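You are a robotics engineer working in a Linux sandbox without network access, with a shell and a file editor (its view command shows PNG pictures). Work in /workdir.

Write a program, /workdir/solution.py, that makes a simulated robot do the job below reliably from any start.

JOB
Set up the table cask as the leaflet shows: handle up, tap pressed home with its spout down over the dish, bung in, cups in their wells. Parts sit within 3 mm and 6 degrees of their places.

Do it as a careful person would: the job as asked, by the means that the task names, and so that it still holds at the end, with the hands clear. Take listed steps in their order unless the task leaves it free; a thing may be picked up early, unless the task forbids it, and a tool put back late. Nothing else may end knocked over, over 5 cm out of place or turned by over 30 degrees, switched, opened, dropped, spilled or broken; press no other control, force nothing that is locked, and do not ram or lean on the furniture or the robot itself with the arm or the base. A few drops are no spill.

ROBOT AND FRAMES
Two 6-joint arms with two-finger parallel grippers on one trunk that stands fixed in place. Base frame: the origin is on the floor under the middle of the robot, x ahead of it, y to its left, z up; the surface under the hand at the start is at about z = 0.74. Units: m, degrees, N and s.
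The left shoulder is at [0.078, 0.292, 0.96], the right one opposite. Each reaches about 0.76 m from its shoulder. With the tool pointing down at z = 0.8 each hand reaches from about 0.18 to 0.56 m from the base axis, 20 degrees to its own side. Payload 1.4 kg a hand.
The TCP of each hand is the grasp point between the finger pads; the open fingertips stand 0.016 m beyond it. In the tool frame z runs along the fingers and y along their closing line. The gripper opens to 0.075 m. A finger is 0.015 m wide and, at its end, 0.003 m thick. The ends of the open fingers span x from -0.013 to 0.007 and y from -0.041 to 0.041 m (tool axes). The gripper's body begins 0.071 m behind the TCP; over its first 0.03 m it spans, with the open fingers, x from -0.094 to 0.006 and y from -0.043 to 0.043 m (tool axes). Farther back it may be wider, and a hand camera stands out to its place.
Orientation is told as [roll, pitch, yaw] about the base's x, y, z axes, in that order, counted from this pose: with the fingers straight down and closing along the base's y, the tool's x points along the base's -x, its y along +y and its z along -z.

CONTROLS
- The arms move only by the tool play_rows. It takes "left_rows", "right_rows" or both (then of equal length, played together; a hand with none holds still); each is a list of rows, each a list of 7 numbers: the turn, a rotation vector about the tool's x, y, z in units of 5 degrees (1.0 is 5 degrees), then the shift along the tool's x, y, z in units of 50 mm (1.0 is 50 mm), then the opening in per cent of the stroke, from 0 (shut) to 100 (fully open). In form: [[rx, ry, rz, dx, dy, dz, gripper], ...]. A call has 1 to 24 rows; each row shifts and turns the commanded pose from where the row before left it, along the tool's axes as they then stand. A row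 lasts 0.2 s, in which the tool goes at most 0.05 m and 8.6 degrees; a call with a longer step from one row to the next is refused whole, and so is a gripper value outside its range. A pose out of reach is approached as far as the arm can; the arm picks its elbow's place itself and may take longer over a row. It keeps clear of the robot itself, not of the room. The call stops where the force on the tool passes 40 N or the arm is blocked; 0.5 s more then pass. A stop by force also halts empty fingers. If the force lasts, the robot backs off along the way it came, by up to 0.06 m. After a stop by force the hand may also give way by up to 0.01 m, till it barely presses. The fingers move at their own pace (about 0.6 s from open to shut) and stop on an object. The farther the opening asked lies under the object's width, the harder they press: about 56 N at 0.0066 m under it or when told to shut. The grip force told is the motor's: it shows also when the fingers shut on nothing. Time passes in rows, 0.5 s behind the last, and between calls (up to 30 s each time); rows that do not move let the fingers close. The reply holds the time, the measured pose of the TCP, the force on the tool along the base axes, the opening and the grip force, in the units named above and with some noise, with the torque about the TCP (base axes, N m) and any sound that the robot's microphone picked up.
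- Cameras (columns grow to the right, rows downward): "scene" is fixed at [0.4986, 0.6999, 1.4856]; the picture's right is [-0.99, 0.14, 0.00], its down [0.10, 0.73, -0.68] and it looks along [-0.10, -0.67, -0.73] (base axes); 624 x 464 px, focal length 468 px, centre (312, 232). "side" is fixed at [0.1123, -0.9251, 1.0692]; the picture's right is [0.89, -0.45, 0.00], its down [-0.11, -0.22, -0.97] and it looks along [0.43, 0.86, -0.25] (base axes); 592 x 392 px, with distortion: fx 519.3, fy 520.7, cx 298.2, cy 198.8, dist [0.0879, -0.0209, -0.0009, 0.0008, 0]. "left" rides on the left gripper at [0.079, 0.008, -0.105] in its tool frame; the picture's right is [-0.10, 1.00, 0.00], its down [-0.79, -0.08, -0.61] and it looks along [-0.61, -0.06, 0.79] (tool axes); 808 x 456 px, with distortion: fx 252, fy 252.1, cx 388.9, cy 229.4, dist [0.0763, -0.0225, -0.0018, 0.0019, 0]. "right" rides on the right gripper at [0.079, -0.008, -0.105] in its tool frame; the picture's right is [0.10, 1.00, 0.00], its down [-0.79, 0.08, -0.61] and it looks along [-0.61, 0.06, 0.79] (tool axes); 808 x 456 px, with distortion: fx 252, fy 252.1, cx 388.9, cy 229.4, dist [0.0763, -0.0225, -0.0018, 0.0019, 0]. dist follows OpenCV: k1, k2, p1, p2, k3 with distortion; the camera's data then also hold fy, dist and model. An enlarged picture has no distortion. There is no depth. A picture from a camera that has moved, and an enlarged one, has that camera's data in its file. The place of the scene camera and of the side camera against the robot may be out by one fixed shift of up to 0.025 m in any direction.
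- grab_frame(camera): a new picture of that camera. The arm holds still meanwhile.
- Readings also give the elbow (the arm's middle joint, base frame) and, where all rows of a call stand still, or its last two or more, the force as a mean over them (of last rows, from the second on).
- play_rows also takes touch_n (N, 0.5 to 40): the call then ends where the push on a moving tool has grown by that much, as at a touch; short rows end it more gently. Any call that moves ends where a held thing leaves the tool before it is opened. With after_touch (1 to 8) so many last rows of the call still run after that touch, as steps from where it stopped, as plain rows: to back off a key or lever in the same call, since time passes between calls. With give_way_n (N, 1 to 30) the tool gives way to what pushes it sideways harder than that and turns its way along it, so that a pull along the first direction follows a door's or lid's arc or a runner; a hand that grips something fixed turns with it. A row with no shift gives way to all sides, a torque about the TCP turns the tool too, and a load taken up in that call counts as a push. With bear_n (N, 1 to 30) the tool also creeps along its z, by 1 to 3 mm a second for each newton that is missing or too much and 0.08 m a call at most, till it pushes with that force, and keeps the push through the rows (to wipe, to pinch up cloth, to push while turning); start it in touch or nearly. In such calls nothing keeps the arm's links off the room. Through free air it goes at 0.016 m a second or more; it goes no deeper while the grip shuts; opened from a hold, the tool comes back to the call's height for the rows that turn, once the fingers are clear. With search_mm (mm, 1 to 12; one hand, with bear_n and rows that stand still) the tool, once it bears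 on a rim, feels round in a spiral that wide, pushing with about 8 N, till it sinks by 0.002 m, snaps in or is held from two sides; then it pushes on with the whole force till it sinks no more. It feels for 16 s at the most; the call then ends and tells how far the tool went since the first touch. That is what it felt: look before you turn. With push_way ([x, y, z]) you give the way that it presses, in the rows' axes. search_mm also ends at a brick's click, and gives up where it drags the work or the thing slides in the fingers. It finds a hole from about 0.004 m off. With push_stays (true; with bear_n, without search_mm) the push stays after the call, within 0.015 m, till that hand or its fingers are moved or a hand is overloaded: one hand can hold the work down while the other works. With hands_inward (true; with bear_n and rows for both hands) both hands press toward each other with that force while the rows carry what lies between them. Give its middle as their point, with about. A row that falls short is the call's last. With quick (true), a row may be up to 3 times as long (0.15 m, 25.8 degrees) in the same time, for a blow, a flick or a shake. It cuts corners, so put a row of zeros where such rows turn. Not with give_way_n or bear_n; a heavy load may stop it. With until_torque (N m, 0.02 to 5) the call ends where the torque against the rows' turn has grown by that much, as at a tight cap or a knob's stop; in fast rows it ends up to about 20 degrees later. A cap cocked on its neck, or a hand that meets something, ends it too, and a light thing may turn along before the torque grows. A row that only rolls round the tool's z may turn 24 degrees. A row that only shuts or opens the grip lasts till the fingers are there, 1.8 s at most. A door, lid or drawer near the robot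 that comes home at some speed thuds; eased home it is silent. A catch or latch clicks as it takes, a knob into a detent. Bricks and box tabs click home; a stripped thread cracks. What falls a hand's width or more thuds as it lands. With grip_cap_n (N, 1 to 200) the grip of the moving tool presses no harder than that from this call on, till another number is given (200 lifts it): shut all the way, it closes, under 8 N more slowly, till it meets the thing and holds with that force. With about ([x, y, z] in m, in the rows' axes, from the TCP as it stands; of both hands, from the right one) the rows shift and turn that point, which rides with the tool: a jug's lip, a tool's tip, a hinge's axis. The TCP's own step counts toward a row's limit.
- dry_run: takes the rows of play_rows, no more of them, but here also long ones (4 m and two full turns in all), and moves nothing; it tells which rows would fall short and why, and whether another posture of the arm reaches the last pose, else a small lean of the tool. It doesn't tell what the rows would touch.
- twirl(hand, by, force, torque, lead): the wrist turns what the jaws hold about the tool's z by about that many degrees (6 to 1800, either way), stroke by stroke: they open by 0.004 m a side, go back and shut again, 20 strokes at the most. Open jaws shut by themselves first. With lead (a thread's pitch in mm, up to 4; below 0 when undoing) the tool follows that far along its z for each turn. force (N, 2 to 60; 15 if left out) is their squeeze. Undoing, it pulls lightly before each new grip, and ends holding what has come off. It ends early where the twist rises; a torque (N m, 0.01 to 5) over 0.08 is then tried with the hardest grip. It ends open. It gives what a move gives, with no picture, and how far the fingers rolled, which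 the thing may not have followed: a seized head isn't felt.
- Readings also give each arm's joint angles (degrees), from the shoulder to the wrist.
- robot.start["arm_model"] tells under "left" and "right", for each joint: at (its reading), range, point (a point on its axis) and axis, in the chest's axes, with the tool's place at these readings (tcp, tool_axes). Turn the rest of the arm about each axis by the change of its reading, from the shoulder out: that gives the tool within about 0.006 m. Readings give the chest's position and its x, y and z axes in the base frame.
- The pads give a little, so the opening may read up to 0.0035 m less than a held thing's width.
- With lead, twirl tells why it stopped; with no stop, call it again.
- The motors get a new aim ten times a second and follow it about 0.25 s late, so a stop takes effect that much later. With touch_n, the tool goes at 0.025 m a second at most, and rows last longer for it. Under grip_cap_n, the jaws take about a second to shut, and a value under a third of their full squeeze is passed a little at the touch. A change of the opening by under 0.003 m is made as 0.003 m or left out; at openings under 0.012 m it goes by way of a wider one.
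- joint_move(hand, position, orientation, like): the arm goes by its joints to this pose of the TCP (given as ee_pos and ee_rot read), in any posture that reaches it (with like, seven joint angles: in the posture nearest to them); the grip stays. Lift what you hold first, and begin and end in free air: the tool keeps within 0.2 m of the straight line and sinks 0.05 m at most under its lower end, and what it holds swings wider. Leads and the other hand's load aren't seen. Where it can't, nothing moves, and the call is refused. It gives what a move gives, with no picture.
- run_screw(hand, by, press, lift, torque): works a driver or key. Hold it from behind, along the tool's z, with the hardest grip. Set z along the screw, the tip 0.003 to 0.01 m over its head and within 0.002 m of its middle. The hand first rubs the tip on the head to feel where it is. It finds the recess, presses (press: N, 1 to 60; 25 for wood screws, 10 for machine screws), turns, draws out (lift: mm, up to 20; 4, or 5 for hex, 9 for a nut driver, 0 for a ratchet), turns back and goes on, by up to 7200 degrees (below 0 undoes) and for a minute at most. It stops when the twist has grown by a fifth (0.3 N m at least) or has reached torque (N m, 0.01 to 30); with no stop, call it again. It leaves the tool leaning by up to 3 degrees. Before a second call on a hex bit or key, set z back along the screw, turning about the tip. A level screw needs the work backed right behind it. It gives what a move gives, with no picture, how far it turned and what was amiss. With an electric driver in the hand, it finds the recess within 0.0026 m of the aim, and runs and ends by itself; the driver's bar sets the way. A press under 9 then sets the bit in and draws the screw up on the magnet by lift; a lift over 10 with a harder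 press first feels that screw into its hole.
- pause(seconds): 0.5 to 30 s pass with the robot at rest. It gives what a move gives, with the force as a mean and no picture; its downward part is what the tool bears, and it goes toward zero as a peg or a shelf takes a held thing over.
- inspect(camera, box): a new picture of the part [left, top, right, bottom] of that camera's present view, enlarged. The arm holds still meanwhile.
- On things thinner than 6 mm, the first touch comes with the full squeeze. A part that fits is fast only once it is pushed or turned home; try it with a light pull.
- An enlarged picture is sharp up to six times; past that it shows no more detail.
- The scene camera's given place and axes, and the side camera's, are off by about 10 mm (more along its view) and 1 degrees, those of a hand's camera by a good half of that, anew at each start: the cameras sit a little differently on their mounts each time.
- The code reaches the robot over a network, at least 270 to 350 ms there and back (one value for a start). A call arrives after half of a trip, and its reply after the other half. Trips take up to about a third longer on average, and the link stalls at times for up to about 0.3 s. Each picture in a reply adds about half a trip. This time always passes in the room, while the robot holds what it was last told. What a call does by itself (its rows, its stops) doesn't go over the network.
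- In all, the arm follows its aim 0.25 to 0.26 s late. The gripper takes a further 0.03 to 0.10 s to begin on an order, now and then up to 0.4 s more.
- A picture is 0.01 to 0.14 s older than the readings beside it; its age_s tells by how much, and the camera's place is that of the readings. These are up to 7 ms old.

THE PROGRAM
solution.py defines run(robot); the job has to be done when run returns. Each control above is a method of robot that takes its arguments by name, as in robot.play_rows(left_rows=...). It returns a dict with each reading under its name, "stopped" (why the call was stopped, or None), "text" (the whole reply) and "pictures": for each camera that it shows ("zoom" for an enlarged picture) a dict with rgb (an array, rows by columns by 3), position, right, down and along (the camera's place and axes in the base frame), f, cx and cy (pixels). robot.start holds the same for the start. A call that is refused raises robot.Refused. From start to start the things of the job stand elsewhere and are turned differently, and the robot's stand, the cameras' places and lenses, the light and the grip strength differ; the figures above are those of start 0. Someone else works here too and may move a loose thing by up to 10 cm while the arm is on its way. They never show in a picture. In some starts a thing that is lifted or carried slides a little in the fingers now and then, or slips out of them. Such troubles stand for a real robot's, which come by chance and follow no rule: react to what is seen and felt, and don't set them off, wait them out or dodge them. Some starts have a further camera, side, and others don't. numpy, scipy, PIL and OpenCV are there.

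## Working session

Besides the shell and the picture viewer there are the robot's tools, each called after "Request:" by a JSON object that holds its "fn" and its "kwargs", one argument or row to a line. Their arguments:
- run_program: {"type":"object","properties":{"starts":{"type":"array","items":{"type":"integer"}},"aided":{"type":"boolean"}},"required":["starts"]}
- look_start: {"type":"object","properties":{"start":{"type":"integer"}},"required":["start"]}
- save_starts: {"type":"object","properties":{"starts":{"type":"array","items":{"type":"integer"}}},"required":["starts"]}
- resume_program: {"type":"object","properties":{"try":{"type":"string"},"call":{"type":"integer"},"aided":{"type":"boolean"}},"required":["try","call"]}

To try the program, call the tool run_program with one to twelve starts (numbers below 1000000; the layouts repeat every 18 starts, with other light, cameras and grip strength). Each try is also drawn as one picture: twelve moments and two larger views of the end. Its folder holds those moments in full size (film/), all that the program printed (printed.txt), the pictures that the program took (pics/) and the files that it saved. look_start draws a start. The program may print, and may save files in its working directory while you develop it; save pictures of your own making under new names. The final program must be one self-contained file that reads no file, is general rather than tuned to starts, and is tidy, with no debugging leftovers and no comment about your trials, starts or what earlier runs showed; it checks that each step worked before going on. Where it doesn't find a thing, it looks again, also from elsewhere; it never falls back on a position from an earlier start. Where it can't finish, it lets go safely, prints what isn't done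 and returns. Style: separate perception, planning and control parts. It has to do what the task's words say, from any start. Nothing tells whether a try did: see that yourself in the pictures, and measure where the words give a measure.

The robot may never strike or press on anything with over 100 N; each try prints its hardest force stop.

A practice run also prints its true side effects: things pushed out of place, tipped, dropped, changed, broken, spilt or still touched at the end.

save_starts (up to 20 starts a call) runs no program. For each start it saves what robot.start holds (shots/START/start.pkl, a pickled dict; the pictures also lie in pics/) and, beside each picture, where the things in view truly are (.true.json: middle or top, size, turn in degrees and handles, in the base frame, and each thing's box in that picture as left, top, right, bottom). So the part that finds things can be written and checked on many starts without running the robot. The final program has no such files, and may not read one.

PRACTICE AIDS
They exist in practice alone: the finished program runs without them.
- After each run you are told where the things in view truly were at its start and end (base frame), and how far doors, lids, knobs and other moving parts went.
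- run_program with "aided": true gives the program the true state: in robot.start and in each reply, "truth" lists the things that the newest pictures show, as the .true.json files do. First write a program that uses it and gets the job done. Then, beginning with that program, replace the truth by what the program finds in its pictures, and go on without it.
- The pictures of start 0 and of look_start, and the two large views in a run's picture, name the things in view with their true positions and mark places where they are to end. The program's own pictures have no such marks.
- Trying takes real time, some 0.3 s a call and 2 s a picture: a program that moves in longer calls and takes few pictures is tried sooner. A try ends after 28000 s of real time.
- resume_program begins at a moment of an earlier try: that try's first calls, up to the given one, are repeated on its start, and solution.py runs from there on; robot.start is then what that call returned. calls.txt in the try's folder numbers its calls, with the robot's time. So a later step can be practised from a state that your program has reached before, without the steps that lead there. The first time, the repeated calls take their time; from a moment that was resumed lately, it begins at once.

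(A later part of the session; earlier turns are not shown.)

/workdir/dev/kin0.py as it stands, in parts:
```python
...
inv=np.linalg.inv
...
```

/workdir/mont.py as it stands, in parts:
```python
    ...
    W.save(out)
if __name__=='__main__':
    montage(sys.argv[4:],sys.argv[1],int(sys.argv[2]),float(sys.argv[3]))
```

```bash
cd /workdir && python3 - <<'EOF'
import numpy as np, cv2, json
np.set_printoptions(precision=4,suppress=True)
o=np.array([1248,928])
c=np.array([[1290,1047],[1674,948],[1772,1256],[1371,1366]],float)-o
H=cv2.getPerspectiveTransform(c.astype('f4'),np.array([[-.13,.11],[.13,.11],[.13,-.11],[-.13,-.11]],'f4'))
def f(p): return cv2.perspectiveTransform((np.array(p,float)-o)[None],H)[0]
print(f([[1358,1118],[1651,1040],[1393,1248],[1691,1166],[1557,1255]]))
print(f([[1329,1118],[1388,1118],[1517,1255],[1597,1255]]))
print(f([[1440,1047],[1546,1020],[1550,1037],[1445,1064],[1473,1165],[1581,1137],[1585,1155],[1478,1183]]))
# saddle profile from start 4 zoom 7: far saddle (0.606,0.324) yaw -88, face toward +x
def cam(fn):
    j=json.load(open(fn)); return {k:np.array(v) for k,v in j.items()}
def ray(p,u): return p['along']+p['right']*(u[0]-p['cx'])/p['f']+p['down']*(u[1]-p['cy'])/p['f']
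p=cam('runs/004_start4/pics/007_zoom.json')
pts=np.array([[275,764],[263,672],[275,556],[255,556],[213,591],[159,556],[108,622],[106,590],[112,543],[244,807],[41,630],[521,673],[244,851]],float)-[0,464]
n=np.array([np.cos(np.radians(2)),np.sin(np.radians(2)),0]); w=np.array([-n[1],n[0],0])
# shift camera so that the rack corner matches
d=ray(p,pts[9]); X=p['position']+d*(0.757-p['position'][2])/d[2]; true=np.array([0.576,0.323,0.757])+0.055*n+0.06*w
print('corner',X,true); C=p['position']+true-X
for u in pts[9:12]:
    d=ray(p,u); X=C+d*(0.757-C[2])/d[2]-[0.576,0.323,0]; print('rack',X@n,X@w)
P0=np.array([0.576,0.323,0.757])+0.036*n
for u in pts[:9]:
    d=ray(p,u); X=C+d*((P0-C)@n)/(d@n)-P0; print(u,round(X@w,4),round(X[2],4))
EOF
python3 - <<'EOF'
from PIL import Image
a=Image.open('/workdir/runs/004_start0/pics/010_zoom.png').crop((130,0,450,360)).resize((960,1080),Image.LANCZOS)
b=Image.open('/workdir/runs/004_start12/pics/008_zoom.png').crop((100,0,510,464)).resize((954,1080),Image.LANCZOS)
W=Image.new('RGB',(1914,1080)); W.paste(a,(0,0)); W.paste(b,(960,0)); W.save('/tmp/a.png')
EOF
```

```text
[[-0.0992  0.0505]
 [ 0.0972  0.0513]
 [-0.0986 -0.04  ]
 [ 0.0977 -0.0387]
 [-0.0004 -0.0725]]
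[[-0.1171  0.0555]
 [-0.0806  0.0453]
 [-0.0246 -0.0656]
 [ 0.0239 -0.0793]]
[[-0.0363  0.0837]
 [ 0.035   0.0833]
 [ 0.0343  0.0711]
 [-0.0362  0.0714]
 [-0.0362 -0.0003]
 [ 0.0353 -0.0008]
 [ 0.0345 -0.0132]
 [-0.0361 -0.0129]]
corner [0.6301 0.3662 0.757 ] [0.6289 0.3849 0.757 ]
rack 0.0549999999999999 0.06000000000000011
rack 0.05495344513984325 -0.06479217179050413
rack -0.055444933454837204 0.062243250171457536
[275. 300.] 0.0494 0.0005
[263. 208.] 0.0454 0.0333
[275.  92.] 0.0555 0.0805
[255.  92.] 0.0446 0.0752
[213. 127.] 0.0191 0.0499
[159.  92.] -0.0129 0.0474
[108. 158.] -0.0515 0.0019
[106. 126.] -0.0509 0.0153
[112.  79.] -0.0436 0.0377
```

View /tmp/a.png

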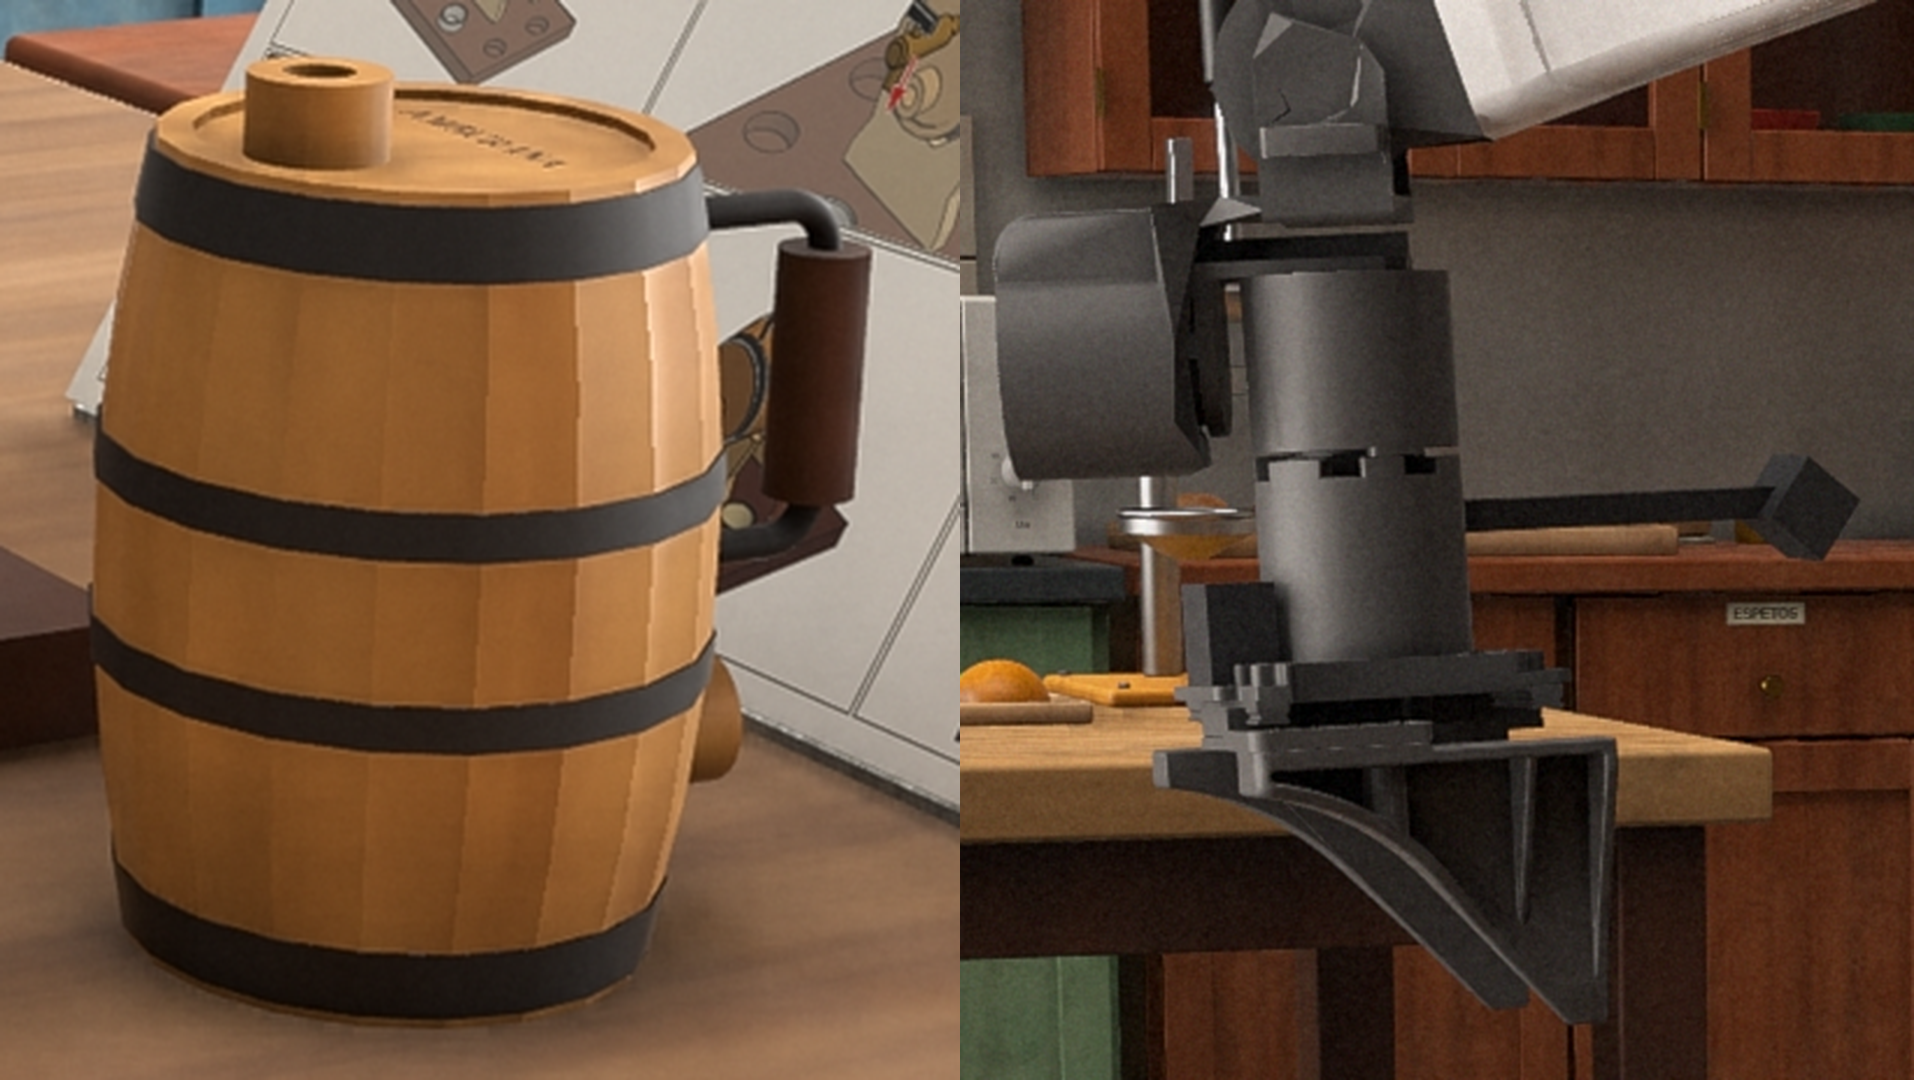

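```bash
mkdir -p /workdir/src && cd /workdir && cat > src/00_head.py <<'EOF'
"""Set up the table cask as its leaflet shows: saddles, dish, cask, tap, bung, cups.

Parts of this file: geometry, the robot's model, perception, planning, control, the job.
Poses are 4 x 4 matrices; lengths are in metres and angles in radians.
"""
import itertools

import cv2
import numpy as np
from scipy.spatial.transform import Rotation

DEG = np.pi / 180
MM = 0.001
TABLE_Z = 0.74
X, Y, Z = np.eye(3)


# ======================================================================================
# Geometry
# ======================================================================================

def unit(v):
    v = np.asarray(v, float)
    return v / np.maximum(np.linalg.norm(v, axis=-1, keepdims=True), 1e-12)


def norm(v):
    return np.linalg.norm(v, axis=-1)


def turn(vector):
    """Rotation matrix of a rotation vector, or a stack of them."""
    return Rotation.from_rotvec(vector).as_matrix()


def turn_vector(R):
    return Rotation.from_matrix(R).as_rotvec()


def pose(R=None, p=None):
    T = np.eye(4)
    if R is not None:
        T[:3, :3] = R
    if p is not None:
        T[:3, 3] = p
    return T


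def shift(*p):
    return pose(p=p[0] if len(p) == 1 else p)


def spin(axis, angle):
    return pose(turn(np.asarray(axis) * angle))


def inverse(T):
    out = np.zeros_like(T)
    out[..., :3, :3] = np.swapaxes(T[..., :3, :3], -1, -2)
    out[..., :3, 3] = -np.einsum('...ij,...j->...i', out[..., :3, :3], T[..., :3, 3])
    out[..., 3, 3] = 1
    return out


def apply(T, points):
    return np.asarray(points) @ T[:3, :3].T + T[:3, 3]


def twist_pose(twist):
    """Pose of a small motion [shift, turn]."""
    return pose(turn(twist[3:]), twist[:3])


def pose_twist(T):
    return np.r_[T[:3, 3], turn_vector(T[:3, :3])]


def yaw_of(T):
    return np.arctan2(T[1, 0], T[0, 0])


def angle_between(a, b):
    return np.arccos(np.clip(np.sum(unit(a) * unit(b), -1), -1, 1))
EOF
cat > src/05_mesh.py <<'EOF'


class Mesh:
    """A surface as triangles, which hide things, and lines, which may show as edges.

    Each line has the normals of its two faces. A crease shows whenever one of them faces the
    camera, any other line only where it is on the outline.
    """

    def __init__(self, triangles, ends, normals, crease):
        self.triangles = np.asarray(triangles, float).reshape(-1, 3, 3)
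        self.ends = np.asarray(ends, float).reshape(-1, 2, 3)
        self.normals = np.asarray(normals, float).reshape(-1, 2, 3)
        self.crease = np.asarray(crease, bool).ravel()

    def __add__(self, other):
        return Mesh(*(np.concatenate([a, b]) for a, b in zip(self.arrays(), other.arrays())))

    def arrays(self):
        return self.triangles, self.ends, self.normals, self.crease

    def moved(self, T):
        return Mesh(apply(T, self.triangles), apply(T, self.ends),
                    self.normals @ T[:3, :3].T, self.crease)

    def blank(self):
        """The same surface without lines."""
        return Mesh(self.triangles, [], [], [])


def lathe(profile, sides=32, creases=(), round_=True):
    """Solid turned about z. The profile (radius, height) runs from the bottom to the top."""
    r, z = np.array(profile, float).T * MM
    if round_:
        r = r / (1 - (np.pi / sides) ** 2 / 3)
    a = np.arange(sides) * 2 * np.pi / sides
    mid = a + np.pi / sides
    ring = np.stack([np.outer(r, np.cos(a)), np.outer(r, np.sin(a)), np.outer(z, np.ones(sides))], -1)
    after = np.roll(ring, -1, 1)
    dr, dz = np.diff(r), np.diff(z)
    face = unit(np.stack([np.outer(dz, np.cos(mid)), np.outer(dz, np.sin(mid)),
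                          np.outer(-dr * np.cos(np.pi / sides), np.ones(sides))], -1))
    triangles = [np.stack([ring[:-1], after[:-1], after[1:]], 2)[r[:-1] > 0],
                 np.stack([ring[:-1], after[1:], ring[1:]], 2)[r[1:] > 0]]
    ends = [np.stack([ring[1:-1], after[1:-1]], 2), np.stack([ring[:-1], ring[1:]], 2)]
    normals = [np.stack([face[:-1], face[1:]], 2), np.stack([face, np.roll(face, 1, 1)], 2)]
    crease = np.repeat(np.isin(np.arange(1, len(r) - 1), creases), sides)
    return Mesh(np.concatenate(triangles), np.concatenate(ends), np.concatenate(normals),
                np.r_[crease, np.zeros(face[..., 0].size)])


def rod(start, end, radius, sides=20, creases=(1, 2)):
    """Cylinder between two points; all in millimetres."""
    way = np.subtract(end, start)
    R = Rotation.align_vectors([unit(way)], [Z])[0].as_matrix()
    body = lathe([(0, 0), (radius, 0), (radius, norm(way)), (0, norm(way))], sides, creases)
    return body.moved(pose(R, np.array(start) * MM))


def plate(outline, front, back, hub=None):
    """Plate with an anticlockwise outline (x, z) from y = front to y = back, in millimetres.

    The whole outline has to be in sight of the point hub.
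    """
    xz = np.array(outline, float) * MM
    hub = xz.mean(0) if hub is None else np.array(hub) * MM
    a, b = (np.c_[xz[:, 0], np.full(len(xz), y * MM), xz[:, 1]] for y in (front, back))
    a2, b2 = np.roll(a, -1, 0), np.roll(b, -1, 0)
    hub_a, hub_b = (np.tile([hub[0], y * MM, hub[1]], (len(xz), 1)) for y in (front, back))
    side = unit(np.cross(Y, a2 - a))
    flat = np.tile(Y, (len(xz), 1))
    triangles = [(hub_a, a, a2), (hub_b, b2, b), (a, b, b2), (a, b2, a2)]
    ends = [(a, a2), (b, b2), (a, b)]
    normals = [(side, -flat), (side, flat), (side, np.roll(side, 1, 0))]
    crease = np.r_[np.ones(2 * len(xz)), angle_between(*normals[2]) > 25 * DEG]
    return Mesh(*(np.concatenate([np.stack(x, 1) for x in group])
                  for group in (triangles, ends, normals)), crease)


def box(low, high):
    (x0, y0, z0), (x1, y1, z1) = low, high
    return plate([(x0, z0), (x1, z0), (x1, z1), (x0, z1)], y0, y1)


def mark(outline, height):
    """Closed line (x, y) on a level face, such as the rim of a well; in millimetres."""
    a = np.c_[np.array(outline, float), np.full(len(outline), height)] * MM
    return Mesh([], np.stack([a, np.roll(a, -1, 0)], 1), np.tile(Z, (len(a), 2, 1)), np.ones(len(a)))


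def circle(x, y, radius, sides=32):
    a = np.arange(sides) * 2 * np.pi / sides
    return np.c_[np.cos(a), np.sin(a)] * radius / (1 - (np.pi / sides) ** 2 / 3) + [x, y]


def rectangle(x, y, length, width):
    return np.array([(-1, -1), (1, -1), (1, 1), (-1, 1)]) * [length / 2, width / 2] + [x, y]
EOF
cat > src/30_edges.py <<'EOF'


# ======================================================================================
# Perception: fitting a mesh to the edges in one picture
# ======================================================================================

class Picture:
    """An undistorted picture with its lens data; points are in the camera's frame."""

    def __init__(self, data):
        self.rgb = data['rgb']
        self.f = float(data['f'])
        self.centre = np.array([data['cx'], data['cy']]) - 0.5
        self.size = np.array(self.rgb.shape[1::-1])
        self.told = pose(np.c_[data['right'], data['down'], data['along']], data['position'])
        self.levels = {}

    def project(self, points):
        return points[..., :2] / np.maximum(points[..., 2:], 1e-4) * self.f + self.centre

    def ray(self, pixels):
        xy = (np.asarray(pixels, float) - self.centre) / self.f
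        return np.concatenate([xy, np.ones_like(xy[..., :1])], -1)

    def holds(self, pixels, margin=0):
        return np.all((pixels >= margin) & (pixels <= self.size - 1 - margin), -1)

    def smooth(self, sigma):
        """Blurred picture on a scale that gives edges in the shade their due weight."""
        if sigma not in self.levels:
            blurred = cv2.GaussianBlur(self.rgb.astype(np.float32), (0, 0), sigma)
            self.levels[sigma] = 2 * np.sqrt(blurred + 12)
        return self.levels[sigma]


def lookup(image, pixels):
    flat = np.asarray(pixels, np.float32).reshape(len(pixels), -1, 2)
    values = cv2.remap(image, flat, None, cv2.INTER_LINEAR, borderMode=cv2.BORDER_REPLICATE)
    return values.reshape(pixels.shape[:-1] + image.shape[2:])


class Screen:
    """What stands before a camera: triangles and balls, in the camera's frame."""

    def __init__(self, triangles=(), balls=()):
        triangles = np.reshape(triangles, (-1, 3, 3))
        a, b, c = triangles[:, 0], triangles[:, 1], triangles[:, 2]
        cones = np.stack([np.cross(b, c), np.cross(c, a), np.cross(a, b)], 1)
        volume = np.sum(cones[:, 0] * a, -1)
        facing = volume < -1e-14
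        self.cones = (cones[facing] / volume[facing, None, None]).astype(np.float32)
        self.balls = np.reshape(balls, (-1, 4))

    def hides(self, points):
        hidden = np.zeros(len(points), bool)
        if not len(points):
            return hidden
        distance = norm(points)
        if len(self.cones):
            near = (points * (1 - 0.7 * MM / distance)[:, None]).astype(np.float32)
            a, b, c = (self.cones[:, k] @ near.T for k in range(3))
            hidden |= np.any((np.minimum(np.minimum(a, b), c) > 0) & (a + b + c > 1), 0)
        if len(self.balls):
            along = self.balls[:, :3] @ (points / distance[:, None]).T
            aside = np.sum(self.balls[:, :3] ** 2, -1)[:, None] - along ** 2
            hidden |= np.any((aside < self.balls[:, 3:] ** 2) & (along > 0) & (along < distance), 0)
        return hidden


class Outline:
    """Evenly spread points on those edges of a mesh that a camera sees.

    T is the mesh's pose in the camera's frame. slope tells how each point's pixel moves with a
    small motion [shift, turn] of the mesh in its own frame.
    """

    def __init__(self, mesh, T, picture, screen=None, count=260):
        ends = apply(T, mesh.ends)
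        facing = np.einsum('eij,ej->ei', mesh.normals @ T[:3, :3].T, ends.mean(1)) < 0
        shows = np.where(mesh.crease, facing.any(1), facing[:, 0] != facing[:, 1])
        lines = np.flatnonzero(shows & (ends[..., 2].min(1) > 0.02))
        pixels = picture.project(ends[lines])
        way = pixels[:, 1] - pixels[:, 0]
        total = np.r_[0, np.cumsum(norm(way))]
        own = Screen(apply(T, mesh.triangles))
        spacing = max(total[-1] / count, 1.5)
        for again in (True, False):
            at = np.arange(spacing / 2, total[-1], spacing)
            k = np.searchsorted(total, at) - 1
            part = (at - total[k]) / (total[k + 1] - total[k])
            points = ends[lines[k], 0] + (ends[lines[k], 1] - ends[lines[k], 0]) * part[:, None]
            keep = ~own.hides(points)
            unhidden = max(keep.sum(), 1)
            keep &= picture.holds(picture.project(points), 3)
            if screen is not None:
                keep[keep] = ~screen.hides(points[keep])
            if not again or keep.sum() > count / 2 or spacing < 2:
                break
            spacing = max(1.5, spacing * max(keep.sum() / count, 0.2))
        self.share = keep.sum() / unhidden
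        self.length = keep.sum() * spacing
        self.line, self.part = lines[k[keep]], part[keep]
        self.rim = facing[self.line, 0] != facing[self.line, 1]
        self.points = points[keep]
        self.local = apply(inverse(T), self.points)
        self.pixels = picture.project(self.points)
        self.along = unit(way[k[keep]])
        self.across = self.along[:, ::-1] * [1, -1]
        depth = self.points[:, 2, None, None]
        lens = np.concatenate([np.broadcast_to(np.eye(2), (len(depth), 2, 2)),
                               -self.points[:, :2, None] / depth], 2) * picture.f / depth
        moved = lens @ T[:3, :3]
        self.slope = np.concatenate([moved, np.cross(self.local[:, None], moved)], 2)
        self.slope_across = np.einsum('ni,nij->nj', self.across, self.slope)

    def __len__(self):
        return len(self.points)


def edge_peaks(picture, outline, reach, keep=4):
    """Offsets and strengths of the clearest edges across each outline point."""
    steps = np.arange(-reach - 2, reach + 3)
    grid = (outline.pixels[:, None, None] + steps[:, None, None] * outline.across[:, None, None]
            + np.array([-2, 0, 2])[:, None] * outline.along[:, None, None])
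    values = lookup(picture.smooth(0.9), grid)
    profile = values.mean(2)
    across = norm(profile[:, 2:] - profile[:, :-2]) / 2
    along = norm(values[:, 1:-1, 2] - values[:, 1:-1, 0]) / 4
    left, mid, right = across[:, :-2], across[:, 1:-1], across[:, 2:]
    peak = (mid >= left) & (mid > right) & (mid > 1.5 * along[:, 1:-1])
    offset = steps[2:-2] + 0.5 * (right - left) / np.maximum(2 * mid - left - right, 1e-6)
    strength = np.where(peak, np.clip(mid - EDGE_NOISE, 0, None), 0)
    strength = strength / (strength + EDGE_CLEAR)
    best = np.argsort(-strength * np.exp(-0.5 * (steps[2:-2] / (reach + 1)) ** 2), 1)[:, :keep]
    return (np.where(np.take_along_axis(peak, best, 1), np.take_along_axis(offset, best, 1), 0),
            np.take_along_axis(strength, best, 1))


EDGE_NOISE = 0.12
EDGE_CLEAR = 0.25
EOF
cat > dev/shapes_p.py <<'EOF'
# parametric shapes for calibration (mm)
P0 = dict(
 plinth=dict(wx=98,wy1=51,wy0=-39.5,wr=19,dy=-72,dr=25.2,sl=71,sw=13,s1=77.5,s0=-6.5),
 saddle=dict(a=49,az=0.0,b=50,bz=14,c=44,cz=34,d=54,top=74,e=44,f=15,fz=46,t=6),
 rack=dict(l=60,w=55,h=17),
 block=dict(l=60,w=30,h=20,x0=-25,x1=25,r0=6,r1=6.3),
 cask=dict(r0=42,H=141,h1=1.5,h2=14,h3=47,h4=55,r2=45.5,r3=51.3,r4=52,rm=52,ri=36.5,hd=138,by=-24,br=12,bt=152,hr=5.7,gy=82,gr=8,g0=82,g1=122,wr=3,w0=72,w1=132,nz=30,nr=12,ny=62,nh=6.3),
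 bung=dict(pr=6,pc=1,pl=10,R=11,H=29,c=2),
 dish=dict(R=24,H=22,ri=21.5,c=1),
 cup=dict(r0=18,h1=12,r1=18,R=21.3,H=46,ri=19.3,h2=30,r2=20),
 tap=dict(sr=5.5,sc=1,sl=11,R=9,L=40,c=1.5,z=29,pr=4,pl=25,tr=3.5,k0=14,k1=22,kw=12,kt=2.5),
)
def make(name,p):
    g=type('o',(),p)
    if name=='plinth':
        m=box((-130,-110,0),(130,110,24))
        for x in (-g.wx,g.wx):
            for y in (g.wy0,g.wy1): m=m+mark(circle(x,y,g.wr),24)
        return m+mark(circle(0,g.dy,g.dr),24)+mark(rectangle(0,g.s0,g.sl,g.sw),24)+mark(rectangle(0,g.s1,g.sl,g.sw),24)
    if name=='saddle':   # origin at the shoulder plane
        h=[(35,-10),(35,0),(g.a,0),(g.b,g.bz),(g.c,g.cz),(g.d,g.top),(g.e,g.top),(g.f,g.fz)]
        return plate(h+[(-x,z) for x,z in h[::-1]],-g.t,g.t,hub=(0,5))
    if name=='rack': return box((-g.l,-g.w,0),(g.l,g.w,g.h))
    if name=='block': return box((-g.l,-g.w,0),(g.l,g.w,g.h))+mark(circle(g.x0,0,g.r0),g.h)+mark(circle(g.x1,0,g.r1),g.h)
    if name=='cask':
        lo=[(g.r0,g.h1),(g.r2,g.h2),((g.r2+g.r3)/2+0.6,(g.h2+g.h3)/2),(g.r3,g.h3),(g.r4,g.h4)]
        pr=[(0,0),(g.r0-0.8,0)]+lo+[(g.rm,g.H/2)]+[(r,g.H-z) for r,z in lo[::-1]]+[(g.r0-0.8,g.H),(g.ri,g.H),(g.ri,g.hd),(0,g.hd)]
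        m=lathe(pr,20,(2,3,5,6,8,9,11,12,14),round_=False).moved(spin(Z,PHASE*DEG))
        m=m+lathe([(0,g.hd),(g.br,g.hd),(g.br,g.bt),(0,g.bt)],24,(2,)).moved(shift(0,g.by*MM,0))+mark(circle(0,g.by,g.hr,20),g.bt)
        m=m+rod((0,g.gy,g.g0),(0,g.gy,g.g1),g.gr)
        for z in (g.w0,g.w1): m=m+rod((0,40,z),(0,g.gy-5,z),g.wr,12,())
        b=lathe([(0,40),(g.nr,40),(g.nr,g.ny),(0,g.ny)],24,(2,))+mark(circle(0,0,g.nh,20),g.ny)
        return m+b.moved(shift(0,0,g.nz*MM)@spin(X,-90*DEG))
    if name=='bung': return lathe([(0,0),(g.pr-g.pc,0),(g.pr,g.pc),(g.pr,g.pl),(g.R,g.pl),(g.R,g.H-g.c),(g.R-g.c,g.H),(0,g.H)],32,(1,3,4,5,6))
    if name=='dish': return lathe([(0,0),(g.R-g.c,0),(g.R,g.c),(g.R,g.H),(g.ri,g.H),(g.ri,3),(0,3)],40,(3,4))
    if name=='cup': return lathe([(0,0),(g.r0,0),(g.r1,g.h1),(g.r2,g.h2),(g.R,g.H),(g.ri,g.H),(15,4),(0,4)],40,(1,4,5))
    if name=='tap':   # origin at the shoulder, z to the front, y to the key
        m=lathe([(0,-g.sl),(g.sr-g.sc,-g.sl),(g.sr,g.sc-g.sl),(g.sr,0),(g.R,0),(g.R,g.L-g.c),(g.R-g.c,g.L),(0,g.L)],24,(1,3,4,6))
        return m+rod((0,0,g.z),(0,-g.pl,g.z),g.pr,16)+rod((0,0,g.z),(0,g.k0+1,g.z),g.tr,16)+box((-g.kw,g.k0,g.z-g.kt),(g.kw,g.k1,g.z+g.kt))
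PHASE=0
EOF
cat > dev/load.py <<'EOF'
import glob,sys,pickle,json,os
def load(pattern='/workdir/src/*.py',upto=99,extra=()):
    ns={}
    for f in sorted(glob.glob(pattern)):
        if int(os.path.basename(f)[:2])<=upto: exec(compile(open(f).read(),f,'exec'),ns)
    for f in extra: exec(compile(open(f).read(),f,'exec'),ns)
    ns['np'].set_printoptions(precision=3,suppress=True,linewidth=170)
    return ns
EOF
cat > dev/e2.py <<'EOF'
import pickle
def proj(p,X):
    d=np.asarray(X)-p['position']; x=d@p['right']; y=d@p['down']; z=d@p['along']
    return np.array([p['cx']+p['f']*x/z,p['cy']+p['f']*y/z]),z
def zoom(robot,cam,p,X,size):
    u,z=proj(p,X); H,W=p['rgb'].shape[:2]
    h=min(H,max(H/6,p['f']*size/z)); w=h*W/H
    if not(0<u[0]<W and 0<u[1]<H): return None
    l=np.clip(u[0]-w/2,0,W-w); t=np.clip(u[1]-h/2,0,H-h)
    return robot.inspect(camera=cam,box=[int(l),int(t),int(l+w),int(t+h)])['pictures']['zoom']
def run(robot):
    tr=robot.start['truth']; out=[]
    for cam in ('scene','side'):
        p=robot.start['pictures'][cam]; seen=set()
        H,W=p['rgb'].shape[:2]
        out.append((cam,'all',robot.inspect(camera=cam,box=[0,0,W,H])['pictures']['zoom']))
        for t in tr:
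            if t['name'] in seen or t['name'] in ('cask saddle',): continue
            seen.add(t['name'])
            z=zoom(robot,cam,p,t['centre'],max(t['size'])*1.4+0.02)
            if z: out.append((cam,t['name'],z))
    pickle.dump((robot.start,out),open('zooms.pkl','wb'))
EOF
cat dev/kin0.py dev/e2.py > solution.py
```

```text
(no output)
```

Request:
{"fn": "run_program", "kwargs": {
  "starts": [3,10,13],
  "aided": true
}}

```text
start 3: the program ran to its end; ended at 9 s after 18 calls; force stops 0; side effects: none; picture: runs/005_start3/film.png
truly, at the start (base frame, m): cask plinth middle [0.556, -0.056, 0.752], turned -87.0 degrees; cask saddle middle [0.528, 0.23, 0.789], turned -83.0 degrees; cask saddle middle [0.588, 0.238, 0.789], turned -83.0 degrees; table cask middle [0.513, -0.279, 0.816], turned -89.0 degrees; wooden bung middle [0.403, 0.31, 0.754], turned -130.0 degrees; drip dish middle [0.308, 0.125, 0.751], turned -149.0 degrees; tasting cup middle [0.306, -0.052, 0.763], turned -44.0 degrees; tasting cup middle [0.391, -0.094, 0.763], turned 152.0 degrees; tasting cup middle [0.619, -0.455, 0.763], turned -151.0 degrees; tasting cup middle [0.342, -0.36, 0.763], turned -163.0 degrees; brass tap middle [0.464, 0.417, 0.749], turned 33.0 degrees; tap block middle [0.45, 0.18, 0.75], turned -90.0 degrees; saddle rack middle [0.558, 0.234, 0.748], turned -83.0 degrees
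truly, at the end (base frame, m): cask plinth middle [0.556, -0.056, 0.752], turned -87.0 degrees; cask saddle middle [0.528, 0.23, 0.789], turned -83.0 degrees; cask saddle middle [0.588, 0.238, 0.789], turned -83.0 degrees; table cask middle [0.513, -0.279, 0.816], turned -89.0 degrees; wooden bung middle [0.403, 0.31, 0.754], turned -130.0 degrees; drip dish middle [0.308, 0.125, 0.751], turned -149.0 degrees; tasting cup middle [0.306, -0.052, 0.763], turned -44.0 degrees; tasting cup middle [0.391, -0.094, 0.763], turned 152.0 degrees; tasting cup middle [0.619, -0.455, 0.763], turned -151.0 degrees; tasting cup middle [0.342, -0.36, 0.763], turned -163.0 degrees; brass tap middle [0.464, 0.417, 0.749], turned 33.0 degrees; tap block middle [0.45, 0.18, 0.75], turned -90.0 degrees; saddle rack middle [0.558, 0.234, 0.748], turned -83.0 degrees

start 10: the program ran to its end; ended at 8 s after 16 calls; force stops 0; side effects: none; picture: runs/005_start10/film.png
truly, at the start (base frame, m): cask plinth middle [0.528, 0.112, 0.752], turned -175.0 degrees; cask saddle middle [0.535, 0.316, 0.789], turned -83.0 degrees; cask saddle middle [0.594, 0.323, 0.789], turned -83.0 degrees; table cask middle [0.535, -0.13, 0.816], turned -83.0 degrees; wooden bung middle [0.656, 0.334, 0.754], turned -107.0 degrees; drip dish middle [0.338, 0.429, 0.751], turned -129.0 degrees; tasting cup middle [0.366, -0.213, 0.763], turned -81.0 degrees; tasting cup middle [0.331, -0.112, 0.763], turned 93.0 degrees; tasting cup middle [0.327, 0.158, 0.763], turned 165.0 degrees; tasting cup middle [0.513, -0.297, 0.763], turned 107.0 degrees; brass tap middle [0.497, 0.472, 0.749], turned -124.0 degrees; tap block middle [0.45, 0.33, 0.75], turned -90.0 degrees
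truly, at the end (base frame, m): cask plinth middle [0.528, 0.112, 0.752], turned -175.0 degrees; cask saddle middle [0.535, 0.316, 0.789], turned -83.0 degrees; cask saddle middle [0.594, 0.323, 0.789], turned -83.0 degrees; table cask middle [0.535, -0.13, 0.816], turned -83.0 degrees; wooden bung middle [0.656, 0.334, 0.754], turned -107.0 degrees; drip dish middle [0.338, 0.429, 0.751], turned -129.0 degrees; tasting cup middle [0.366, -0.213, 0.763], turned -81.0 degrees; tasting cup middle [0.331, -0.112, 0.763], turned 93.0 degrees; tasting cup middle [0.327, 0.158, 0.763], turned 165.0 degrees; tasting cup middle [0.513, -0.297, 0.763], turned 107.0 degrees; brass tap middle [0.497, 0.472, 0.749], turned -124.0 degrees; tap block middle [0.45, 0.33, 0.75], turned -90.0 degrees

start 13: the program ran to its end; ended at 11 s after 18 calls; force stops 0; side effects: none; picture: runs/005_start13/film.png
truly, at the start (base frame, m): cask plinth middle [0.503, 0.014, 0.752], turned -94.0 degrees; cask saddle middle [0.545, 0.23, 0.789], turned -90.0 degrees; cask saddle middle [0.605, 0.23, 0.789], turned -90.0 degrees; table cask middle [0.486, -0.217, 0.816], turned 95.0 degrees; wooden bung middle [0.301, 0.183, 0.754], turned -6.0 degrees; drip dish middle [0.532, 0.389, 0.751], turned -158.0 degrees; tasting cup middle [0.358, -0.349, 0.763], turned -92.0 degrees; tasting cup middle [0.452, -0.359, 0.763], turned 91.0 degrees; tasting cup middle [0.517, -0.383, 0.763], turned 2.0 degrees; tasting cup middle [0.312, -0.133, 0.763], turned -166.0 degrees; brass tap middle [0.302, -0.005, 0.749], turned -85.0 degrees; tap block middle [0.45, 0.23, 0.75], turned -90.0 degrees; saddle rack middle [0.575, 0.23, 0.748], turned -90.0 degrees
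truly, at the end (base frame, m): cask plinth middle [0.503, 0.014, 0.752], turned -94.0 degrees; cask saddle middle [0.545, 0.23, 0.789], turned -90.0 degrees; cask saddle middle [0.605, 0.23, 0.789], turned -90.0 degrees; table cask middle [0.486, -0.217, 0.816], turned 95.0 degrees; wooden bung middle [0.301, 0.183, 0.754], turned -6.0 degrees; drip dish middle [0.532, 0.389, 0.751], turned -158.0 degrees; tasting cup middle [0.358, -0.349, 0.763], turned -92.0 degrees; tasting cup middle [0.452, -0.359, 0.763], turned 91.0 degrees; tasting cup middle [0.517, -0.383, 0.763], turned 2.0 degrees; tasting cup middle [0.312, -0.133, 0.763], turned -166.0 degrees; brass tap middle [0.302, -0.005, 0.749], turned -85.0 degrees; tap block middle [0.45, 0.23, 0.75], turned -90.0 degrees; saddle rack middle [0.575, 0.23, 0.748], turned -90.0 degrees
```

```bash
cd /workdir && python3 - <<'EOF'
s=open('src/30_edges.py').read()
s=s.replace('''EDGE_NOISE = 0.12
EDGE_CLEAR = 0.25
''','')
s=s.replace('''class Picture:''','''EDGE_NOISE = 0.12
EDGE_CLEAR = 0.25
EDGE_WAYS = 8


class Picture:''')
s=s.replace('''        self.levels = {}
''','''        self.levels = {}
        self.gaps = None
''')
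s=s.replace('''        return self.levels[sigma]

''','''        return self.levels[sigma]

    def edge_gaps(self):
        """Distance of each pixel from a faint and from a clear edge, for each edge direction."""
        if self.gaps is None:
            image = self.smooth(1.2)
            gx, gy = (cv2.Sobel(image, cv2.CV_32F, k, 1 - k, scale=1 / 8) for k in (1, 0))
            xx, yy, xy = (gx * gx).sum(-1), (gy * gy).sum(-1), (gx * gy).sum(-1)
            way = 0.5 * np.arctan2(2 * xy, xx - yy)
            strength = np.sqrt(np.hypot(xx - yy, 2 * xy))
            dx, dy = ((strength * trig(way) * 1000).astype(np.int16) for trig in (np.cos, np.sin))
            thin = cv2.Canny(dx, dy, 150, 300, L2gradient=True) > 0
            self.gaps = np.empty((EDGE_WAYS, *thin.shape, 2), np.float32)
            for k in range(EDGE_WAYS):
                fits = thin & (np.cos(2 * (way - k * np.pi / EDGE_WAYS)) > np.cos(2 * 22 * DEG))
                for level, edges in enumerate((fits, fits & (strength > 0.6))):
                    self.gaps[k, ..., level] = cv2.distanceTransform(
                        (~edges).astype(np.uint8), cv2.DIST_L2, 3)
        return self.gaps

''')
s=s.rstrip()+'''


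def root_of(cov):
    values, vectors = np.linalg.eigh(cov)
    return vectors * np.sqrt(np.clip(values, 0, None))


def rough_motions(picture, outline, cov, rng):
    """The few motions, likely under cov, that best lay the outline on the picture's edges."""
    root = root_of(cov)
    pick = np.unique(np.linspace(0, len(outline) - 1, 90).astype(int))
    slope = outline.slope[pick] @ root
    sway, axes = np.linalg.eigh(np.einsum('nki,nkj->ij', slope, slope) / len(pick))
    sway = np.sqrt(np.clip(sway, 1e-9, None))
    if sway[-1] < 1.2:
        return [np.zeros(6)]
    slope = (slope @ axes).reshape(-1, 6).T.astype(np.float32)
    across = outline.across[pick]
    way = np.round(np.arctan2(across[:, 1], across[:, 0]) * EDGE_WAYS / np.pi).astype(int) % EDGE_WAYS
    gaps = picture.edge_gaps()

    def scores(draws, slack):
        pixels = outline.pixels[pick] + (draws.astype(np.float32) @ slope).reshape(len(draws), -1, 2)
        inside = picture.holds(pixels)
        u, v = np.moveaxis(np.round(pixels * inside[..., None]).astype(int), -1, 0)
        near = np.clip(1 - gaps[way, v, u] / slack, 0, 1).mean(-1)
        return np.where(inside, near, 0.15).mean(1) - 0.004 * np.sum(draws ** 2, 1)

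    slack = max(3.0, min(0.5 * sway[-1], 0.12 * norm(outline.pixels.std(0))), 0.12 * sway[-1])
    draws = rng.normal(size=(5000, 6)) * np.where(sway > slack / 3, 1.4, 0)
    draws[0] = 0
    while True:
        order = np.argsort(-scores(draws, slack))[:600]
        seeds = []
        for draw in draws[order]:
            if not seeds or norm((np.array(seeds) - draw) * sway).min() > slack:
                seeds.append(draw)
                if len(seeds) == 16:
                    break
        if slack <= 3:
            return [root @ axes @ seed for seed in seeds[:3]]
        spread = np.minimum(0.5 * slack / sway, 0.6)
        draws = np.concatenate([seeds, np.repeat(seeds, 120, 0)
                                + rng.normal(size=(120 * len(seeds), 6)) * spread])
        slack = max(3.0, slack * 0.6)


class Fit:
    """A mesh's pose in a camera's frame, drawn from a guess on to the picture's edges.

    match is the share of the outline that lies on edges. weight and pull are what the edges alone
    say about a further small motion d: weight @ d = pull.
    """

    def __init__(self, mesh, picture, guess, cov, screen, motion):
        self.T = guess @ twist_pose(motion)
        self.match = self.merit = 0
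        stiffness = np.linalg.inv(cov + np.diag([1e-10] * 3 + [1e-8] * 3))
        for reach, widths in ((8, (4, 3, 2, 1.5)), (5, (2, 1.5, 1)), (3, (1.2, 1))):
            self.outline = outline = Outline(mesh, self.T, picture, screen)
            if len(outline) < 12:
                return
            offset, strength = edge_peaks(picture, outline, reach)
            J = outline.slope_across
            noise = np.hypot(0.45, 0.1 * MM * picture.f / np.median(outline.points[:, 2]))
            trust = min(1, min(40, outline.length / 12) / len(outline)) / noise ** 2
            away = pose_twist(inverse(guess) @ self.T)
            step = np.zeros(6)
            for width in widths:
                miss = offset - (J @ step)[:, None]
                odds = strength * np.exp(-0.5 * (miss / (width * max(1, noise))) ** 2)
                k = np.arange(len(J)), odds.argmax(1)
                w = odds[k] / (odds[k] + 0.2) * trust
                self.weight = (J.T * w) @ J
                self.pull = (J.T * w) @ offset[k]
                step = np.linalg.solve(self.weight + stiffness, self.pull - stiffness @ away)
            self.T = self.T @ twist_pose(step)
            self.pull = self.pull - self.weight @ step
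        self.support = odds[k]
        self.miss = offset[k] - J @ step
        self.match = float(np.mean(odds[k] > 0.15))
        self.surprise = float((away + step) @ stiffness @ (away + step))
        self.merit = float(odds[k].mean()) - 0.004 * self.surprise


def fit_mesh(mesh, picture, guess, cov, screen, rng):
    """The best Fit near the guess, or None where too little of the mesh is in sight."""
    outline = Outline(mesh, guess, picture, screen)
    if len(outline) < 12:
        return None
    fits = [Fit(mesh, picture, guess, cov, screen, motion)
            for motion in rough_motions(picture, outline, cov, rng)]
    return max((fit for fit in fits if fit.match), key=lambda fit: fit.merit, default=None)
'''
open('src/30_edges.py','w').write(s)
EOF
cat > dev/calib.py <<'EOF'
import sys; sys.path.insert(0,'/workdir/dev')
from load import *
globals().update(load(upto=30))
exec(open('/workdir/dev/shapes_p.py').read())
import copy
NAMES={'cask plinth':'plinth','cask saddle':'saddle','table cask':'cask','wooden bung':'bung','drip dish':'dish','tasting cup':'cup','brass tap':'tap','tap block':'block','saddle rack':'rack'}
PAR=copy.deepcopy(P0)
if os.path.exists('/workdir/dev/par.json'):
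    for k,v in json.load(open('/workdir/dev/par.json')).items(): PAR[k].update({a:b for a,b in v.items() if a in PAR[k]})
rng=np.random.default_rng(0)
def guesses(t):
    n=NAMES[t['name']]; c=np.array(t['centre']); T=shift(c[0],c[1],TABLE_Z)@spin(Z,t['yaw']*DEG)
    if n=='saddle': return [shift(0,0,0.017)@T]
    if n=='cask': return [T@shift(0,-0.019,0)]
    if n=='bung' and t['tilt']>90: return [T@shift(0,0,0.029)@spin(X,np.pi)]
    if n=='tap': return [shift(c)@spin(Z,a*DEG)@spin(X,90*DEG)@spin(Z,r*DEG)@shift(0,0,-0.0145) for a in range(0,360,15) for r in (78,-78)]
    return [T]
def adj(T):
    R=T[:3,:3]; p=T[:3,3]; A=np.zeros((6,6)); A[:3,:3]=R; A[3:,3:]=R; A[:3,3:]=np.cross(p,R.T).T; return A
def draw(pic,items,scale=1):
    im=np.ascontiguousarray(cv2.resize(pic.rgb,None,fx=scale,fy=scale,interpolation=cv2.INTER_CUBIC))
    for mesh,T,scr in items:
        o=Outline(mesh,T,pic,scr,400)
        if len(o)==0: continue
        off,st=edge_peaks(pic,o,3); good=(st*np.exp(-0.5*off**2)).max(1)>0.15
        for u,g in zip(o.pixels,good): cv2.circle(im,tuple(np.round(((u+0.5)*scale-0.5)*16).astype(int)),12,(0,255,0) if g else (255,0,255),-1,cv2.LINE_AA,4)
    return im
def sheet(ims,out,cols=3):
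    from PIL import Image
    h=max(i.shape[0] for i in ims); w=max(i.shape[1] for i in ims)
    W=np.zeros((h*((len(ims)+cols-1)//cols),w*cols,3),'u1')
    for k,i in enumerate(ims): W[k//cols*h:k//cols*h+i.shape[0],k%cols*w:k%cols*w+i.shape[1]]=i
    Image.fromarray(W).save(out)
def init():
    M={n:make(n,PAR[n]) for n in PAR}; S=[]
    for f in sorted(glob.glob('/workdir/runs/00[45]_start*/zooms.pkl')):
        st,out=pickle.load(open(f,'rb'))
        things=[dict(n=NAMES[t['name']],G=guesses(t),t=t) for t in st['truth']]
        cams={}; pics=[]
        for cam,name,z in out:
            if name not in NAMES: continue
            pic=Picture(z); n=NAMES[name]; k=[i for i,t in enumerate(things) if t['n']==n][0]
            if n=='plinth':
                G=inverse(pic.told)@things[k]['G'][0]; A=adj(inverse(G)); cov=A@np.diag([.012**2]*3+[(1*DEG)**2]*3)@A.T
                fit=fit_mesh(M[n],pic,G,cov,None,rng); fit=fit_mesh(M[n],pic,fit.T,cov*0.05,None,rng)
                cams[cam]=things[k]['G'][0]@inverse(fit.T); print(f,cam,round(fit.match,2),pose_twist(inverse(pic.told)@cams[cam])/np.r_[[MM]*3,[DEG]*3])
            pics.append((cam,pic,k))
        for k,t in enumerate(things):
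            t['T']=t['G'][0]
            if t['n']=='tap':
                cam,pic,_=[p for p in pics if p[2]==k][0]
                fits=[fit_mesh(M['tap'],pic,inverse(cams[cam])@G,np.diag([.003**2]*3+[.1**2]*3),None,rng) for G in t['G']]
                b=max((x for x in fits if x),key=lambda x:x.merit); t['T']=cams[cam]@b.T; print('tap',b.match,t['t']['yaw'],t['T'][:3,2],t['T'][:3,1])
        S.append(dict(things=things,cams=cams,pics=pics,f=f))
    return S
if __name__=='__main__':
    S=init(); pickle.dump([dict(s,pics=[(c,dict(rgb=p.rgb,f=p.f,cx=p.centre[0]+.5,cy=p.centre[1]+.5,right=p.told[:3,0],down=p.told[:3,1],along=p.told[:3,2],position=p.told[:3,3]),k) for c,p,k in s['pics']]) for s in S],open('/tmp/S.pkl','wb'))
    M={n:make(n,PAR[n]) for n in PAR}; s=S[4]
    ims=[]
    for cam,pic,k in s['pics']:
        if cam!='scene': continue
        C=inverse(s['cams'][cam]); items=[]
        for j,t in enumerate(s['things']):
            scr=Screen(np.concatenate([apply(C@u['T'],M[u['n']].triangles) for u in s['things'] if u is not t]))
            items.append((M[t['n']],C@t['T'],scr))
        ims.append(draw(pic,items))
    sheet(ims,'/tmp/a.png')
EOF
time python3 dev/calib.py
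```

```text
/workdir/runs/004_start0/zooms.pkl scene 0.97 [10.493 -3.673 11.612  0.146  0.601  0.176]
/workdir/runs/004_start0/zooms.pkl side 0.88 [  1.211  15.852 -20.619  -0.035  -0.033  -0.501]
tap 0.7978723404255319 134.0 [0.752 0.659 0.005] [ 0.649 -0.742  0.166]
/workdir/runs/004_start12/zooms.pkl scene 0.77 [ 3.243 12.549  5.915  1.241 -0.13  -0.478]
/workdir/runs/004_start12/zooms.pkl side 0.88 [ 10.576   6.246 -27.067  -0.228  -0.679   0.149]
tap 0.8663101604278075 -112.0 [-0.882  0.471  0.03 ] [0.462 0.848 0.262]
/workdir/runs/004_start4/zooms.pkl scene 0.87 [11.589  8.343  2.495 -0.012 -0.154 -1.052]
/workdir/runs/004_start4/zooms.pkl side 0.96 [ 13.356  12.416 -16.187  -0.121  -1.28   -0.343]
tap 0.7142857142857143 -8.0 [-0.22  -0.975 -0.029] [-0.956  0.21   0.204]
/workdir/runs/005_start10/zooms.pkl scene 0.99 [ 3.72  -1.985 -0.913 -0.068  0.141  0.135]
/workdir/runs/005_start10/zooms.pkl side 0.8 [-4.477  8.908  2.025 -0.082  0.074 -0.018]
tap 0.7528089887640449 -124.0 [-0.809  0.587  0.01 ] [0.575 0.789 0.218]
/workdir/runs/005_start13/zooms.pkl scene 0.98 [-18.765  12.941  31.636   0.533  -0.142   0.307]
/workdir/runs/005_start13/zooms.pkl side 0.87 [-3.669 10.771  6.66   0.035  0.008  0.118]
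tap 0.7708333333333334 -85.0 [-1.    -0.018 -0.008] [-0.02   0.97   0.243]
/workdir/runs/005_start3/zooms.pkl scene 0.99 [-0.643 17.129 -0.477 -0.098  0.163 -0.647]
/workdir/runs/005_start3/zooms.pkl side 0.87 [ -8.61    3.675 -10.373  -0.314   0.371   0.389]
tap 0.7608695652173914 33.0 [ 0.498 -0.867  0.008] [-0.861 -0.494  0.12 ]
real	0m35.344s
user	1m4.839s
sys	0m2.753s
```

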